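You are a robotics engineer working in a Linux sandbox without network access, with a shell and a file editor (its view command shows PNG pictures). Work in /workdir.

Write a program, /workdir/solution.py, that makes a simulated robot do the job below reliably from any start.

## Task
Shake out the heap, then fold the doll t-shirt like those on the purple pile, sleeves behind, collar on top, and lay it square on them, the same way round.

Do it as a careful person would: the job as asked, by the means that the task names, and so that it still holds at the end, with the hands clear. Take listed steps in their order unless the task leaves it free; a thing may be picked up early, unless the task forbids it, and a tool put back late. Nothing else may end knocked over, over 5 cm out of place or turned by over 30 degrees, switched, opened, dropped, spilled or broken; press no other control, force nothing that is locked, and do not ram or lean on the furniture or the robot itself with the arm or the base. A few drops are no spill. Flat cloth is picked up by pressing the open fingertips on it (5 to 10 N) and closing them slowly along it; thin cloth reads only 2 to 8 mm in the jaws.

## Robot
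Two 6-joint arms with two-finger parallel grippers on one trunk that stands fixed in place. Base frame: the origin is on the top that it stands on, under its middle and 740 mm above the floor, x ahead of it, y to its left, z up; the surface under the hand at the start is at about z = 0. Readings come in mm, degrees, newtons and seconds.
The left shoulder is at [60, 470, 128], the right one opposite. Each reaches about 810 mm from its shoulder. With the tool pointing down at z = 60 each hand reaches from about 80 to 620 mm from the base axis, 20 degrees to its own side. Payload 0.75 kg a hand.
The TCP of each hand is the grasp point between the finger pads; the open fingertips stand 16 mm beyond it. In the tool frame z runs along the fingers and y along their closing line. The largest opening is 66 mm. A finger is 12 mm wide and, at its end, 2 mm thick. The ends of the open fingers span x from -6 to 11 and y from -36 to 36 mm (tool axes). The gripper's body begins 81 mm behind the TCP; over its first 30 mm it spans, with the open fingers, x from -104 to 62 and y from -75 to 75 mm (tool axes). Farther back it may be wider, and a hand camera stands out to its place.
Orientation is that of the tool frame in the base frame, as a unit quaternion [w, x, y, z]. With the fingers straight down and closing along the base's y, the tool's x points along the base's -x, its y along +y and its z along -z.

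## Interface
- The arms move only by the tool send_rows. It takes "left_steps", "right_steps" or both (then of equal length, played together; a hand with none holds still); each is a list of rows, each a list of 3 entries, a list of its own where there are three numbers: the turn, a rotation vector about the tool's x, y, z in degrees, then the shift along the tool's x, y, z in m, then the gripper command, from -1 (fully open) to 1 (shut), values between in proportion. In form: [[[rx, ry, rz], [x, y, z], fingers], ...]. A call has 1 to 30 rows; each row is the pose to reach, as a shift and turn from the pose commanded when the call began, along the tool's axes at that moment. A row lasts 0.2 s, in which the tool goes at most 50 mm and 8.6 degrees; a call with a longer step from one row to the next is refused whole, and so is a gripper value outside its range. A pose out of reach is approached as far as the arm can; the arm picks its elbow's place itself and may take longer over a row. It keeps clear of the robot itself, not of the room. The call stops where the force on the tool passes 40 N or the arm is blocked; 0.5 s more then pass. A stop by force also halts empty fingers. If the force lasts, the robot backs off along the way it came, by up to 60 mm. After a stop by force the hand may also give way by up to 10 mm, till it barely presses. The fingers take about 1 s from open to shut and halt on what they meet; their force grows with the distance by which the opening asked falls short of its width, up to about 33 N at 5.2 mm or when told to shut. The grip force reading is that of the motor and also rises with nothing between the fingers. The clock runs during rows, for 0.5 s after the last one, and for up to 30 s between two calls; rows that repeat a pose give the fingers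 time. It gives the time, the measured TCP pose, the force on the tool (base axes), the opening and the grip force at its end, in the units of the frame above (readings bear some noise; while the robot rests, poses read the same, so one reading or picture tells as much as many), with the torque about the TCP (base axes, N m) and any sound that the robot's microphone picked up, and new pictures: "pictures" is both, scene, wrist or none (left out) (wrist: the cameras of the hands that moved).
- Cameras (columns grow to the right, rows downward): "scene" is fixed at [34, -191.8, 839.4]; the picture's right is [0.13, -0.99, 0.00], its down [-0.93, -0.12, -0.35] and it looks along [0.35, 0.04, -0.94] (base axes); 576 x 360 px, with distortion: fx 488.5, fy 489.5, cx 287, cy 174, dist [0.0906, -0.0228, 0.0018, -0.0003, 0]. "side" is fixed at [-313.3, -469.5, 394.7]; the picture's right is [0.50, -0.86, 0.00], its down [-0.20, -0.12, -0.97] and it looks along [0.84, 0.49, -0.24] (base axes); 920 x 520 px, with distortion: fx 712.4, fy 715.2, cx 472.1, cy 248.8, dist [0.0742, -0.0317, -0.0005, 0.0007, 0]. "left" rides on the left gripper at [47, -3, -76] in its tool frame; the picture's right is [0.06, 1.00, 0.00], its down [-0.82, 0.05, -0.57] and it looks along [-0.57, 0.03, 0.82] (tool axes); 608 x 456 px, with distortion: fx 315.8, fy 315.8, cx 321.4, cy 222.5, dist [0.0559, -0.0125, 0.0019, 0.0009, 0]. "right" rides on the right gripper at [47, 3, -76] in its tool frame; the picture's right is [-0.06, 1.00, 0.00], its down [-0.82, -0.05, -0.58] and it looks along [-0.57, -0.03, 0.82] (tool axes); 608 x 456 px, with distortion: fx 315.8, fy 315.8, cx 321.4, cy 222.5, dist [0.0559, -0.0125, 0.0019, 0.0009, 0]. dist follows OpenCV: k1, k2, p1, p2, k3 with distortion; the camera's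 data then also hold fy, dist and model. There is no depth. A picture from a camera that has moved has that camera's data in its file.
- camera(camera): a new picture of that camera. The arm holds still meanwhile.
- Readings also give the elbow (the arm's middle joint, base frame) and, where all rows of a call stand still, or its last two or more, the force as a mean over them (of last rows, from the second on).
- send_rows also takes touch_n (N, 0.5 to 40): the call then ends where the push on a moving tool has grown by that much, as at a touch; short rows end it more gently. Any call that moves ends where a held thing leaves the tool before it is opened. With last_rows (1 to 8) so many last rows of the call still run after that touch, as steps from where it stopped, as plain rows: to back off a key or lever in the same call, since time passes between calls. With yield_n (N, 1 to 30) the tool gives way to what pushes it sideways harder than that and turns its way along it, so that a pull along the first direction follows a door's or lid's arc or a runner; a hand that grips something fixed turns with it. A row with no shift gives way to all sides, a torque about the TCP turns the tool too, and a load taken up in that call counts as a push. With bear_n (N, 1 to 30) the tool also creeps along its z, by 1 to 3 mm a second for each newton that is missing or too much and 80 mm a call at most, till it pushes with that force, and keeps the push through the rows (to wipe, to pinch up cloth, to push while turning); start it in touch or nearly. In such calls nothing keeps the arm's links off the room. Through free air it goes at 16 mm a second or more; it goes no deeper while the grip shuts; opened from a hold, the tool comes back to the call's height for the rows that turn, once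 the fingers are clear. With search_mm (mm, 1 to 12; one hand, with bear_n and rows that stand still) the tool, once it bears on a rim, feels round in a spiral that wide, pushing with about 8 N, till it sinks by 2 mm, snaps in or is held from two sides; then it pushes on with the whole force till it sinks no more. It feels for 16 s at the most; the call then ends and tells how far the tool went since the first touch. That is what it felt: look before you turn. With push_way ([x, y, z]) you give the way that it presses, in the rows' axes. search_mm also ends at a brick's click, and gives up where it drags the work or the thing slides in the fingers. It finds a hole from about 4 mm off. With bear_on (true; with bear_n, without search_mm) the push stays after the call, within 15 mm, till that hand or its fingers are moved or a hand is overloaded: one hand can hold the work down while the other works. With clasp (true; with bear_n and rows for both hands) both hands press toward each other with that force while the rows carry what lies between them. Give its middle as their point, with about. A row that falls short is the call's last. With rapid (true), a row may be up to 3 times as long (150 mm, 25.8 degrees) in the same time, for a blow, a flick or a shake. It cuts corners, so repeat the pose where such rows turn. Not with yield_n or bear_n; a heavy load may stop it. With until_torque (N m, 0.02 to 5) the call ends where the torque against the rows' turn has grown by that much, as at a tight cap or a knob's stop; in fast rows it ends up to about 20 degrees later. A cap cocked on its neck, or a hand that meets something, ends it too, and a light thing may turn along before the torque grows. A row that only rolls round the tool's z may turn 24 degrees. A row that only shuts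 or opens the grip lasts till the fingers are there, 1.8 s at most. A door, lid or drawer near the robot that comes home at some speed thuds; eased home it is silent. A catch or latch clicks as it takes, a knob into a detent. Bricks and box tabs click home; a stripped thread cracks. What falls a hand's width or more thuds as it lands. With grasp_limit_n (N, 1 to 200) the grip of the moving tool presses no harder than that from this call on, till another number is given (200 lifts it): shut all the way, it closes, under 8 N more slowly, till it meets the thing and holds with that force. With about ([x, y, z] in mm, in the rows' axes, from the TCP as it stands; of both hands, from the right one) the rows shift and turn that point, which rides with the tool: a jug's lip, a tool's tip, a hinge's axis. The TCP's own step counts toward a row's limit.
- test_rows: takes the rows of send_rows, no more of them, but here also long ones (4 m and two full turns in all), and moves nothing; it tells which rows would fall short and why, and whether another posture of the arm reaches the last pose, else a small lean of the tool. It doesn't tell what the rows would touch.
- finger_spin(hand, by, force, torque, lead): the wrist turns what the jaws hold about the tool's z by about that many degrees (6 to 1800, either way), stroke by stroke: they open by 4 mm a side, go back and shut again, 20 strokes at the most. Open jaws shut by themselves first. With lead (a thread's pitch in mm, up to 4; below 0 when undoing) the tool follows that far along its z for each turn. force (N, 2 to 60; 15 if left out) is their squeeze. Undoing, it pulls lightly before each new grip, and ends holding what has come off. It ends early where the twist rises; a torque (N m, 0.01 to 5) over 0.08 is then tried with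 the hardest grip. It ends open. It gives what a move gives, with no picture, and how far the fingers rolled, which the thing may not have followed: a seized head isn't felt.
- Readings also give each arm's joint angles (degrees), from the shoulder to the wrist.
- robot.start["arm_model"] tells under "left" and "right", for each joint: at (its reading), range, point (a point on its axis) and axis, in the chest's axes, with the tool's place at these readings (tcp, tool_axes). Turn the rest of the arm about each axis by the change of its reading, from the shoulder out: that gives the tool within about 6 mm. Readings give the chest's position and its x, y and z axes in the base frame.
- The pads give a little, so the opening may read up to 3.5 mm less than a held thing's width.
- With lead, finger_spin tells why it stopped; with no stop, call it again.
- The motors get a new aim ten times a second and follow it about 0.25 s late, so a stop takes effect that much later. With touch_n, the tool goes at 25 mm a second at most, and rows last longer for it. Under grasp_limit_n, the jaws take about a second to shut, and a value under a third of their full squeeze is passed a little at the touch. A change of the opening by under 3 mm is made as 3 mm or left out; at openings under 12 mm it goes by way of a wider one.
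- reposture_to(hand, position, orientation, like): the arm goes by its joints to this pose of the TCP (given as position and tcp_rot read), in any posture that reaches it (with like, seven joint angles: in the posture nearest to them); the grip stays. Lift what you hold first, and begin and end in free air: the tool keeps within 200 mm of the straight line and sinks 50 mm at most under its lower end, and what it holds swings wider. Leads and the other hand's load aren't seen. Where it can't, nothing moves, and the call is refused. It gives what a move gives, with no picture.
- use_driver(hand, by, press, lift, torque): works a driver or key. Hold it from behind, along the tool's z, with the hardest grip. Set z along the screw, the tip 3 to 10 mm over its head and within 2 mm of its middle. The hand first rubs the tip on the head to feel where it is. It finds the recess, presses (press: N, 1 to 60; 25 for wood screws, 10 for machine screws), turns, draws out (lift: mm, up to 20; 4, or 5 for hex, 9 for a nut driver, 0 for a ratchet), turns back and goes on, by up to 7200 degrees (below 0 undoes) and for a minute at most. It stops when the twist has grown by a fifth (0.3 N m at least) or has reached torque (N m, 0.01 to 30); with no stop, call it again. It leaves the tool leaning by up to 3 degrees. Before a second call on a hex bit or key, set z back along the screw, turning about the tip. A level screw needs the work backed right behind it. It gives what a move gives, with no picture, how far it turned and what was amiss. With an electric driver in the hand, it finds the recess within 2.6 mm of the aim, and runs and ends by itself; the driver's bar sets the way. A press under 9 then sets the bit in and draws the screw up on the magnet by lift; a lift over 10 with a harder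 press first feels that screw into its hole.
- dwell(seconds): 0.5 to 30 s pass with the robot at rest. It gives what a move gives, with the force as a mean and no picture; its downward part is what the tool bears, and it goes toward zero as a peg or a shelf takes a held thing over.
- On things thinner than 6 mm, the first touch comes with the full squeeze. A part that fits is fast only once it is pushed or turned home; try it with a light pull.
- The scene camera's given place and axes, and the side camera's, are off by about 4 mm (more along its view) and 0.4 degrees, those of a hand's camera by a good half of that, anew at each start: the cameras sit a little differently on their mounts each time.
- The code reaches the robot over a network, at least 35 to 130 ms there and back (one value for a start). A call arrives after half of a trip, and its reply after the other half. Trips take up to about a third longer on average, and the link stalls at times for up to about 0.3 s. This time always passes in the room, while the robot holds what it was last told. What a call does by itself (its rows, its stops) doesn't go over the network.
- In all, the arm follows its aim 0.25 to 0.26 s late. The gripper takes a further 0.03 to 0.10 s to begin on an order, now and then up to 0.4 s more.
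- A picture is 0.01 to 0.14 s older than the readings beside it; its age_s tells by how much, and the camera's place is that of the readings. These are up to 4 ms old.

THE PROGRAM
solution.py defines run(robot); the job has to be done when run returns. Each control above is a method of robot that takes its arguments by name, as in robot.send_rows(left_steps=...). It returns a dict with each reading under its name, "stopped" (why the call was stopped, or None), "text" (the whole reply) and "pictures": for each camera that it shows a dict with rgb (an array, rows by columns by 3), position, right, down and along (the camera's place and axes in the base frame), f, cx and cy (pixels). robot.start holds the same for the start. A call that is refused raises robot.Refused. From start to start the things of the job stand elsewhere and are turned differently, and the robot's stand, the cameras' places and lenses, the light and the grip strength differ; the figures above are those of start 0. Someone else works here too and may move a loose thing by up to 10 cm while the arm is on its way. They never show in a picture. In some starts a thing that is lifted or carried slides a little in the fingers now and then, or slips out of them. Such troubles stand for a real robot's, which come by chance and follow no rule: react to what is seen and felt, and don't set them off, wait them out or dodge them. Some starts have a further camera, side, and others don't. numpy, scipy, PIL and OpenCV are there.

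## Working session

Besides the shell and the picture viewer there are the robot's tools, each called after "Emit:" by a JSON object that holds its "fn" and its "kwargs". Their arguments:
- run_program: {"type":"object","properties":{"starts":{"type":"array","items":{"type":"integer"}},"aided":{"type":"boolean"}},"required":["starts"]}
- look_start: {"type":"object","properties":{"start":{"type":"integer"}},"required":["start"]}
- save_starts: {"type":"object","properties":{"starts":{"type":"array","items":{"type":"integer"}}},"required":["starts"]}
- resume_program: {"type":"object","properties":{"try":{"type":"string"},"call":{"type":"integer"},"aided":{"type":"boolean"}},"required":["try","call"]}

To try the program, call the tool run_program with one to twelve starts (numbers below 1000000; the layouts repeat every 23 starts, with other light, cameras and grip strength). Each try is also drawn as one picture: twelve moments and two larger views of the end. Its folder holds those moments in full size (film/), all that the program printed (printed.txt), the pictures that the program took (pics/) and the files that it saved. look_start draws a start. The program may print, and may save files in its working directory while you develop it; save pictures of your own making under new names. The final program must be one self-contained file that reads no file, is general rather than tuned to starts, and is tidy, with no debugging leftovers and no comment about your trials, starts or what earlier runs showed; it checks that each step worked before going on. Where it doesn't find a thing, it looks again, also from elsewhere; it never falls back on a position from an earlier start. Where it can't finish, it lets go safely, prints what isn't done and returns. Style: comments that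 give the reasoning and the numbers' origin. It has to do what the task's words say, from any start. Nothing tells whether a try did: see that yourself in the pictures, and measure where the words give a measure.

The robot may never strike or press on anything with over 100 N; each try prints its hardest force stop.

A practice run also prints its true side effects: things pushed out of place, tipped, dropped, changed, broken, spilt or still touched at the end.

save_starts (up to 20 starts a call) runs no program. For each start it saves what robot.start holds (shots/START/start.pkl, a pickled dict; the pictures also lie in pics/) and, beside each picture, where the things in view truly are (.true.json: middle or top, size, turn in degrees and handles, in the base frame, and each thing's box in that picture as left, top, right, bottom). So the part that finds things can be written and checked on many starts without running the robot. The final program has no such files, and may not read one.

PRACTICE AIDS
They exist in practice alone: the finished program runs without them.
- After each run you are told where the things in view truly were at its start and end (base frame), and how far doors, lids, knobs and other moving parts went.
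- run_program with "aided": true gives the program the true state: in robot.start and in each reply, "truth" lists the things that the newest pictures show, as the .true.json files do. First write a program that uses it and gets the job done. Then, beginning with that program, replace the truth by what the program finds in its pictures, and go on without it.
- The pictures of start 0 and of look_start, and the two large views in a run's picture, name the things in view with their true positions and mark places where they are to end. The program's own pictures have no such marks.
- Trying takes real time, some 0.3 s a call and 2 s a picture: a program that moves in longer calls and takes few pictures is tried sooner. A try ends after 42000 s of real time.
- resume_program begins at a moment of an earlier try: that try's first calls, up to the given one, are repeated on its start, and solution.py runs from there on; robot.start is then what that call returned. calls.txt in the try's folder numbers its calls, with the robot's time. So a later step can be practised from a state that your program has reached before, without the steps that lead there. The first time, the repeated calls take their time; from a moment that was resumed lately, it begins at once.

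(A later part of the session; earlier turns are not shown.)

View /workdir/view/a.png

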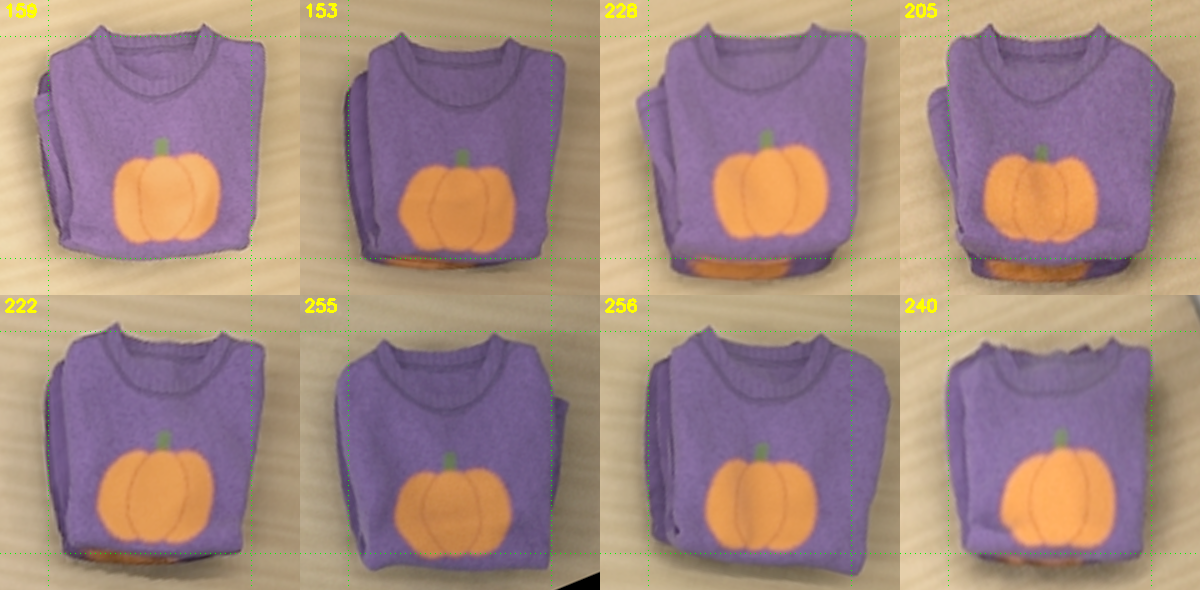

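```bash
cd /workdir; ls; ls dev; wc -l dev/main.py
```

```text
dev
pics
runs
shots
solution.py
start0
view
a27.py
build.sh
cat.sh
cmp.py
colfit.py
core.py
core_old.py
cover.py
dbg.py
dbg2.py
diverge.py
dry.py
dryall.sh
e1.py
e2.py
e3.py
e4.py
e5.py
e6.py
e7.py
e8.py
e9.py
e_halve.py
e_halve2.py
e_var.py
ed.py
edit42.py
edit43.py
endrel.py
ends.py
endside.py
endv.py
f1.py
f3.py
f4.py
f7.py
f8.py
f9.py
fake.py
flare.py
gauge.py
geo.py
halves.py
heapedge.py
job.py
job_014.py
laid.py
lay3.py
leaf.py
level.py
lib0.py
list.py
looks.py
main.py
main_031.py
main_032.py
main_036.py
main_037.py
main_038.py
main_039.py
main_040.py
main_041.py
main_042.py
main_043.py
main_044.py
main_046.py
main_new.py
mid.py
mids.py
mk.py
mont.py
moved.py
near.sh
p1.py
pics.py
push.py
rear.py
seen.py
sheet.py
show.py
side0.py
sides.py
sidesw.py
stages.py
sym.py
t1.py
t2.py
t3.py
t4.py
t5.py
t6.py
tail.py
tops.py
topu.py
topv.py
trace.py
tracecmp.py
waist.py
widths.py
x1.py
x2.py
x3.py
x4.py
x5.py
x6.py
x7.py
x8.py
x9.py
1346 dev/main.py
```

```bash
cd /workdir; sed -n 1,420p dev/main.py
```

```text
"""Shake out a doll t-shirt, fold it like those on the pile and lay it square on them.

The heap is lifted by its sleeves, shaken, laid face up and smoothed. Both sides are tucked under, which leaves a strip
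with the sleeves behind. The strip is then lifted at its waist and drawn over the pile, which halves it, collar on top.
Folds in this cloth spring open unless two hands lead them, and the left hand cannot reach the pile's place, so the
pile is pushed to the strip for that step and pushed back afterwards.

Lengths are in mm and angles in degrees, in the base frame, unless a comment says otherwise.
"""
from collections import namedtuple
from contextlib import suppress

import cv2
import numpy as np
from scipy.spatial.transform import Rotation as Rot

#DEBUG


class Halt(Exception):
    """A step did not work."""


# ---------------------------------------------------------------- geometry
UP = np.array([0.0, 0.0, 1.0])
NIL = np.zeros(2)


def unit(deg):
    return np.array([np.cos(np.radians(deg)), np.sin(np.radians(deg))])


def heading(v):
    return float(np.degrees(np.arctan2(v[1], v[0])))


def wrap(deg):
    return (deg + 180.0) % 360.0 - 180.0


def at(xy, z):
    return np.array([xy[0], xy[1], float(z)])


def leaning(lean):
    """The rotation that tilts what points straight down by so many degrees toward x and y."""
    return cv2.Rodrigues(np.radians([lean[1], -lean[0], 0.0]))[0]


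class Frame:
    """A place on the table. For a shirt, ahead is the way from hem to collar; its coordinates are (ahead, left)."""

    def __init__(self, origin, angle):
        self.origin, self.angle = np.array(origin, float), wrap(angle)
        self.ahead, self.left = unit(angle), unit(angle + 90.0)

    def place(self, points):
        return self.origin + np.asarray(points, float) @ np.array([self.ahead, self.left])

    def local(self, points):
        return (np.asarray(points, float) - self.origin) @ np.array([self.ahead, self.left]).T

    def moved(self, ahead, left=0.0):
        return Frame(self.place([ahead, left]), self.angle)

    def toward(self, other, part):
        shift, turn = other.origin - self.origin, wrap(other.angle - self.angle)
        return Frame(self.origin + part * shift, self.angle + part * turn)

    def miss(self, other):
        """How far the other frame is off: ahead, to the left and in angle."""
        return np.append(self.local(other.origin), wrap(other.angle - self.angle))


class Pose(namedtuple('Pose', 'tip yaw lean width')):
    """A hand's pose: the point between the fingertips, the way that its camera faces (across the closing line), the
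    tilt from straight down as a vector toward where the fingers point, and the opening."""

    @property
    def axes(self):
        c, s = unit(self.yaw)
        return leaning(self.lean) @ np.array([[-c, -s, 0.0], [-s, c, 0.0], [0.0, 0.0, -1.0]])

    def but(self, **changes):
        return self._replace(**changes)

    def shifted(self, xy, z=0.0):
        return self.but(tip=self.tip + at(xy, z))

    def raised(self, z):
        return self.shifted(NIL, z)

    def toward(self, other, part):
        return Pose(*(a + part * (b - a) for a, b in zip(self[:3], other[:3])), other.width)


# ---------------------------------------------------------------- the arms and their room
HANDS = ('left', 'right')
# As specified: the fingertips beyond the TCP, the largest opening, the most rows of a call, and the shoulders.
TIP, WIDEST, MOST_ROWS = 16.0, 66.0, 30
PRESS = 7.0  # N on cloth that is to be pinched, amid the 5 to 10 that the task gives
SHOULDER = {'left': np.array([60.0, 470.0, 128.0]), 'right': np.array([60.0, -470.0, 128.0])}
UPPER_ARM, FOREARM, HAND = 306.0, 300.0, 216.0  # link lengths of the arm model; HAND is wrist to fingertips
# Balls (centre in tool axes from the fingertips, radius) that cover fingers, rail, camera, motor and wrist.
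HAND_BALLS = np.array([[0, 0, -20, 18], [0, 20, -60, 25], [0, -20, -60, 25], [0, 48, -108, 30], [0, -48, -108, 30],
                       [0, 0, -115, 42], [52, 0, -92, 18], [-95, 0, -135, 38], [0, 0, -170, 42], [0, 0, -216, 48]])
# The workplace's fixtures: its two walls, the foot of the mast at the origin, the right arm's base plate, and the near
# corner of the leaflet, which stands before the back wall at 61 degrees.
BACK_WALL, SIDE_WALL, MAST_FOOT, BASE_PLATE, LEAFLET = 690.0, -630.0, 55.0, 118.0, (490.0, 122.0)


def radial(hand, xy):
    """The heading from the hand's shoulder to a place."""
    return heading(np.asarray(xy[:2]) - SHOULDER[hand][:2])


def elbow_of(hand, wrist):
    """The elbow stands over the line from shoulder to wrist."""
    d = wrist - SHOULDER[hand]
    r, span = np.hypot(d[0], d[1]), np.linalg.norm(d)
    cosine = (span ** 2 + UPPER_ARM ** 2 - FOREARM ** 2) / (2 * span * UPPER_ARM)
    rise = np.arctan2(d[2], r) + np.arccos(np.clip(cosine, -1, 1))
    return SHOULDER[hand] + UPPER_ARM * at(d[:2] / r * np.cos(rise), np.sin(rise))


def wrist_angles(hand, pose):
    """The wrist's bend, the tool's roll, and how far the tool dips under the forearm's line."""
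    _, closing, along = pose.axes.T
    wrist = pose.tip - HAND * along
    forearm = (wrist - elbow_of(hand, wrist)) / FOREARM
    dip = along @ np.cross(at(unit(radial(hand, wrist) + 90.0), 0.0), forearm)
    hinge = np.cross(forearm, along)
    roll = np.arctan2(np.cross(hinge, closing) @ along, hinge @ closing)
    return np.degrees([np.arccos(np.clip(along @ forearm, -1, 1)), roll, np.arcsin(np.clip(dip, -1, 1))])


def strain(hand, pose):
    """0 where the arm takes the pose with ease, else roughly how many mm it is beyond that."""
    axes = pose.axes
    wrist = pose.tip - HAND * axes[:, 2]
    elbow = elbow_of(hand, wrist)
    bend, _, dip = wrist_angles(hand, pose)
    lowest = (pose.tip[2] + HAND_BALLS[3:, :3] @ axes[2] - HAND_BALLS[3:, 3]).min()
    excess = (np.linalg.norm(wrist - SHOULDER[hand]) - 585.0,  # 20 short of the stretched arm
              150.0 - np.linalg.norm((wrist - SHOULDER[hand])[:2]),  # nearer, the hand meets its own arm
              4.0 * (bend - 120.0),  # the wrist's stop
              4.0 * (15.0 - dip),  # near a straight wrist the forearm spins round
              -512.0 - elbow[1],  # the elbow stays off the side wall
              240.0 - elbow[2],  # and over the things on the table
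              22.0 - lowest)  # the hand's body stays over the cloth
    return sum(max(0.0, e) for e in excess)


def eased(hand, pose):
    """The pose, leant toward or away from the shoulder just enough to be in easy reach."""
    least = strain(hand, pose)
    best, outward = pose, unit(radial(hand, pose.tip))
    for extra in sorted(np.arange(-50.0, 76.0, 1.5), key=abs):
        if least == 0:
            break
        option = pose.but(lean=pose.lean + extra * outward)
        excess = strain(hand, option)
        if excess < least:
            least, best = excess, option
    return best


def balls(hand, pose):
    """Centres and radii of the balls that cover hand and forearm."""
    centres = pose.tip + HAND_BALLS[:, :3] @ pose.axes.T
    forearm = np.linspace(centres[-1], elbow_of(hand, centres[-1]), 5)[1:]
    return np.vstack([centres, forearm]), np.append(HAND_BALLS[:, 3], [38.0] * 4)


def clearance(left, right):
    """The gap between the two arms in these poses."""
    (a, ra), (b, rb) = balls('left', left), balls('right', right)
    return (np.linalg.norm(a[:, None] - b, axis=-1) - ra[:, None] - rb).min()


def room(hand, pose):
    """The gap from hand and forearm to the fixtures. The mast leans backward above its foot."""
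    centres, radii = balls(hand, pose)
    x, y, z = centres.T
    mast = np.hypot(x + 0.25 * np.maximum(z - 100.0, 0.0), y) - MAST_FOOT
    leaflet = np.maximum(0.87 * (LEAFLET[0] - x) + 0.49 * z, LEAFLET[1] - y)
    return (np.min([mast, leaflet, y - SIDE_WALL, BACK_WALL - x], axis=0) - radii).min()


def rows_between(a, b, step, turn):
    """How many rows of at most this step and turn lead from one pose to the other."""
    ra, rb = a.axes, b.axes
    shift = np.linalg.norm(b.tip - a.tip - TIP * (rb[:, 2] - ra[:, 2]))
    return max(1, int(np.ceil(max(shift / step, np.degrees(Rot.from_matrix(ra.T @ rb).magnitude()) / turn))))


class Arms:
    """Moves the hands through poses. Rows count from the commanded pose, so that pose is tracked here."""

    def __init__(self, robot):
        self.robot = robot
        self.reading = dict(robot.start)
        self.pose = {hand: self.measured(hand) for hand in HANDS}
        self.offset = {hand: NIL for hand in HANDS}  # from a place on the map to where the hand finds it

    def width(self, hand):
        return self.reading[hand + '_grip_width']

    def measured(self, hand):
        w, x, y, z = self.reading[hand + '_tcp_rot']
        axes = Rot.from_quat([x, y, z, w]).as_matrix()
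        tip = np.array(self.reading[hand + '_position']) + TIP * axes[:, 2]
        lean = np.degrees(np.arccos(np.clip(-axes[2, 2], -1, 1))) * unit(heading(axes[:, 2]))
        yaw = heading(leaning(lean).T @ axes[:, 1]) - 90.0
        return Pose(tip, radial(hand, tip) + wrap(yaw - radial(hand, tip)), lean, self.width(hand))

    def picture(self, camera):
        reply = self.robot.camera(camera=camera)
        self.reading.update(reply)
        return reply['pictures'][camera]

    def steps(self, hand, poses):
        """The poses as rows of send_rows."""
        base = self.pose[hand].axes
        origin = self.pose[hand].tip - TIP * base[:, 2]
        return [[np.degrees(Rot.from_matrix(base.T @ pose.axes).as_rotvec()).tolist(),
                 (base.T @ (pose.tip - TIP * pose.axes[:, 2] - origin) / 1000.0).tolist(),
                 float(np.clip(1.0 - 2.0 * pose.width / WIDEST, -1, 1))] for pose in poses]

    def play(self, rows, **options):
        """Send one pose a row for each hand; False where the robot stopped early."""
        audit(self, rows)
        for first in range(0, len(next(iter(rows.values()))), MOST_ROWS):
            batch = {hand: poses[first:first + MOST_ROWS] for hand, poses in rows.items()}
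            steps = {hand + '_steps': self.steps(hand, poses) for hand, poses in batch.items()}
            try:
                reply = self.robot.send_rows(**steps, **options)
            except self.robot.Refused as why:  # the hands may have moved all the same, so they are read anew
                reply = dict(self.robot.dwell(seconds=0.5), stopped=f'refused, {why}')
            self.reading.update(reply)
            note(reply)
            cut_short = reply['stopped'] or 'out of reach' in reply['text']
            for hand, poses in batch.items():
                began, self.pose[hand] = self.pose[hand], poses[-1]
                if cut_short:
                    self.pose[hand] = self.measured(hand).but(width=poses[0].width)
                elif 'bear_n' in options:  # the command has crept on till the soft arm yields by about 7 mm
                    way = began.axes @ options['push_way']
                    self.pose[hand] = poses[-1].but(tip=poses[-1].tip - way * (self.lag(hand)[2] + 7.0) / way[2])
            if cut_short:
                return False
        return True

    def attempt(self, ways, step=45.0, rest=0, **options):
        """Go through each hand's poses, leg by leg together, then rest for so many rows; False where stopped early.

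        A row may turn by 8.6 degrees. Legs are cut a little finer than that and the step, as easing lengthens them.
        """
        rows = {hand: [self.pose[hand]] for hand in ways}
        for leg in range(max(len(way) for way in ways.values())):
            start = {hand: rows[hand][-1] for hand in ways}
            goal = {hand: eased(hand, way[min(leg, len(way) - 1)]) for hand, way in ways.items()}
            count = max(max(rows_between(start[hand], goal[hand], 0.95 * step, 7.5),
                            int(abs(goal[hand].yaw - start[hand].yaw) / 7.5)) for hand in ways)
            for part in np.arange(1, count + 1) / count:
                last = {hand: rows[hand][-1] for hand in ways}
                aim = {hand: eased(hand, start[hand].toward(goal[hand], part)) for hand in ways}
                pieces = max(rows_between(last[hand], aim[hand], step, 8.4) for hand in ways)
                for hand in ways:
                    rows[hand] += [last[hand].toward(aim[hand], (k + 1) / pieces) for k in range(pieces)]
        return self.play({hand: poses[1:] + poses[-1:] * rest for hand, poses in rows.items()}, **options)

    def move(self, ways, **options):
        if not self.attempt(ways, **options):
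            raise Halt('a move was stopped: ' + str(self.reading['stopped'] or 'out of reach'))

    def lag(self, hand):
        """From where the fingertips are to where they are told to be."""
        return self.pose[hand].tip - self.measured(hand).tip

    def allowing(self, ways):
        """These ways with the present lag added: the soft joints sag and trail, at full reach by 30 mm."""
        return {hand: [pose.but(tip=pose.tip + np.clip(self.lag(hand), -40, 40)) for pose in way]
                for hand, way in ways.items()}

    def press(self, rows, force):
        """Play rows while the fingertips bear down on what is under them."""
        down = np.mean([self.pose[hand].axes.T @ -UP for hand in rows], axis=0)
        return self.play(rows, bear_n=force, push_way=(down / np.linalg.norm(down)).tolist())

    def pinch(self, hands):
        """Gather the cloth under the pressing fingertips by closing them slowly.

        The rows shift by 4 mm in all, as rows that stand still would each wait for the fingers. The last 12 mm or so
        close in one go, as smaller openings are reached by way of a wider one.
        """
        def closing(pose):
            return [pose.shifted((4.0 * part - 2.0) * unit(pose.yaw + 90.0)).but(width=(1 - part) * pose.width)
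                    for part in [0.0, 0.14, 0.28, 0.42, 0.56, 0.68] + [1.0] * 4]

        if not self.press({hand: closing(self.pose[hand]) for hand in hands}, PRESS):
            # Cloth that gives way in the jaws can pass for a lost load, which stops them half shut.
            self.press({hand: [self.pose[hand].but(width=0.0)] * 5 for hand in hands}, PRESS)


# Out of the scene camera's sight of the working area; ALOFT also bares the right side, where the pile lies.
PARK = {'left': Pose(np.array([300.0, 390.0, 190.0]), -20.0, NIL, 44.0),
        'right': Pose(np.array([380.0, -480.0, 190.0]), 0.0, NIL, 44.0)}
ALOFT = Pose(np.array([450.0, -505.0, 360.0]), 0.0, np.array([45.0, 0.0]), WIDEST)


def park(arms, aloft=False):
    """Rise over the full pile, which is 75 high, then draw aside, the left hand round the leaflet."""
    ways = {hand: [pose.but(tip=at(pose.tip, max(pose.tip[2], 95.0)))] for hand, pose in arms.pose.items()}
    if arms.pose['left'].tip[0] > LEAFLET[0] - 40.0:
        ways['left'].append(ways['left'][0].but(tip=at(np.array(LEAFLET) - 60.0, 140.0)))
    goals = dict(PARK, right=ALOFT) if aloft else PARK
    arms.move({hand: way + [goals[hand]] for hand, way in ways.items()}, step=48)


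# ---------------------------------------------------------------- seeing: pictures become maps of the table
CELL = 2.0  # about one pixel of the scene camera
ORIGIN = np.array([0.0, -660.0])
GRID = np.stack(np.meshgrid(np.arange(370) * CELL, np.arange(500) * CELL, indexing='ij'), -1) + ORIGIN
NOTHING = np.zeros(GRID.shape[:2], bool)


def project(picture, points):
    """The column and row at which the picture shows these points."""
    d = points - picture['position']
    depth = d @ picture['along']
    x, y = d @ picture['right'] / np.maximum(depth, 1), d @ picture['down'] / np.maximum(depth, 1)
    k1, k2, p1, p2, k3 = picture.get('dist', np.zeros(5))
    r2 = np.minimum(x * x + y * y, 2.5)  # farther out the lens's polynomial would fold back into the picture
    gain = 1 + r2 * (k1 + r2 * (k2 + r2 * k3))
    u = picture['cx'] + picture['f'] * (x * gain + 2 * p1 * x * y + p2 * (r2 + 2 * x * x))
    v = picture['cy'] + picture.get('fy', picture['f']) * (y * gain + p1 * (r2 + 2 * y * y) + 2 * p2 * x * y)
    return np.where(depth > 1, u, -1).astype(np.float32), v.astype(np.float32)


class View:
    """What a picture shows of a level plane at this height. Cells that are neither cloth nor wood are unknown."""
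    LAYERS = ('purple', 'orange', 'cloth', 'wood')

    def __init__(self, picture, height, offset=NIL, hidden=NOTHING):
        self.camera, self.height = np.array(picture['position']), height
        u, v = project(picture, np.dstack([GRID + offset, np.full(GRID.shape[:2], height)]))
        rgb = cv2.GaussianBlur(picture['rgb'].astype(np.float32), (0, 0), 0.6)
        self.inside = (u >= 0) & (v >= 0) & (u <= rgb.shape[1] - 1) & (v <= rgb.shape[0] - 1)
        # Ratios of colours do not change with shade. log(blue / green) is about 0.5 on the cloth, 0 on the robot,
        # -0.3 on the wood and below -0.5 on the print; log(red / blue) is 0.5 on the wood and over 0.9 on the print.
        tone = np.log(cv2.remap(rgb, u, v, cv2.INTER_LINEAR) + 4.0)
        blue, red, shown = tone[..., 2] - tone[..., 1], tone[..., 0] - tone[..., 1], self.inside & ~hidden
        self.purple = shown & (blue > 0.14) & (red > 0.08)
        self.orange = shown & (blue < -0.42) & (red - blue > 0.84)
        self.cloth = self.purple | self.orange | (shown & (red > 0.36))
        self.wood = shown & ~self.cloth & (blue < -0.12) & (tone[..., 1] > np.log(64.0))

    @property
    def known(self):
        return self.cloth | self.wood

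    def fill(self, other):
        """Take from the other view what lies outside this one."""
        for layer in self.LAYERS + ('inside',):
            setattr(self, layer, np.where(self.inside, getattr(self, layer), getattr(other, layer)))


def sample(field, points):
    index = np.clip(np.round((points - ORIGIN) / CELL).astype(int), 0, np.array(field.shape) - 1)
    return field[index[..., 0], index[..., 1]]


def depth_map(mask, known=True):
    """Distance to the mask's edge, positive inside. Borders with unknown cells do not count as its edge."""
    inside, outside = (cv2.distanceTransform(cells.astype(np.uint8), cv2.DIST_L2, 5)
                       for cells in (mask | np.logical_not(known), ~mask))
    return CELL * np.clip(np.where(mask, inside, -outside), -100, 100)


def blobs(mask, least):
    """The mask's connected parts of at least this area, largest first, without specks and holes."""
    speck = cv2.getStructuringElement(cv2.MORPH_ELLIPSE, (5, 5))
    mask = cv2.morphologyEx(mask.astype(np.uint8), cv2.MORPH_OPEN, speck)
    contours = cv2.findContours(mask, cv2.RETR_EXTERNAL, cv2.CHAIN_APPROX_NONE)[0]
    return [cv2.drawContours(np.zeros_like(mask), [contour], -1, 1, -1) > 0
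            for contour in sorted(contours, key=cv2.contourArea, reverse=True)
            if cv2.contourArea(contour) * CELL ** 2 >= least]


def cleaned(mask, least):
    """The mask without holes and without parts under this area."""
    return np.any([NOTHING] + blobs(mask, least), axis=0)


def purple_things(view):
    """Patches of cloth, largely purple, of at least an eighth of a folded shirt's area."""
    return [blob for blob in blobs(view.cloth, 3000.0) if (view.purple & blob).sum() > 0.4 * blob.sum()]


def prints(mask):
    """Patches of at least a quarter of the area of a shirt's print."""
    return blobs(mask, 1200.0)


def outline(mask):
    contour = max(cv2.findContours(mask.astype(np.uint8), cv2.RETR_EXTERNAL, cv2.CHAIN_APPROX_NONE)[0], key=len)
    return contour[:, 0, ::-1] * CELL + ORIGIN


def offset_between(view, other, xy, radius, reach):
    """The shift from where one view has the purple round xy to where the other has it, and how well they then agree.

    Arms and cameras are each off by some mm. A hand's camera shares its hand's error, so it is the one to aim by.
    """
    cells = int(reach / CELL)
    near = np.linalg.norm(GRID - xy[:2], axis=-1) < radius
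    seen = (2 * other.purple.astype(np.float32) - 1) * other.known * near
    i, j = np.nonzero(seen)
    if not len(i):
```

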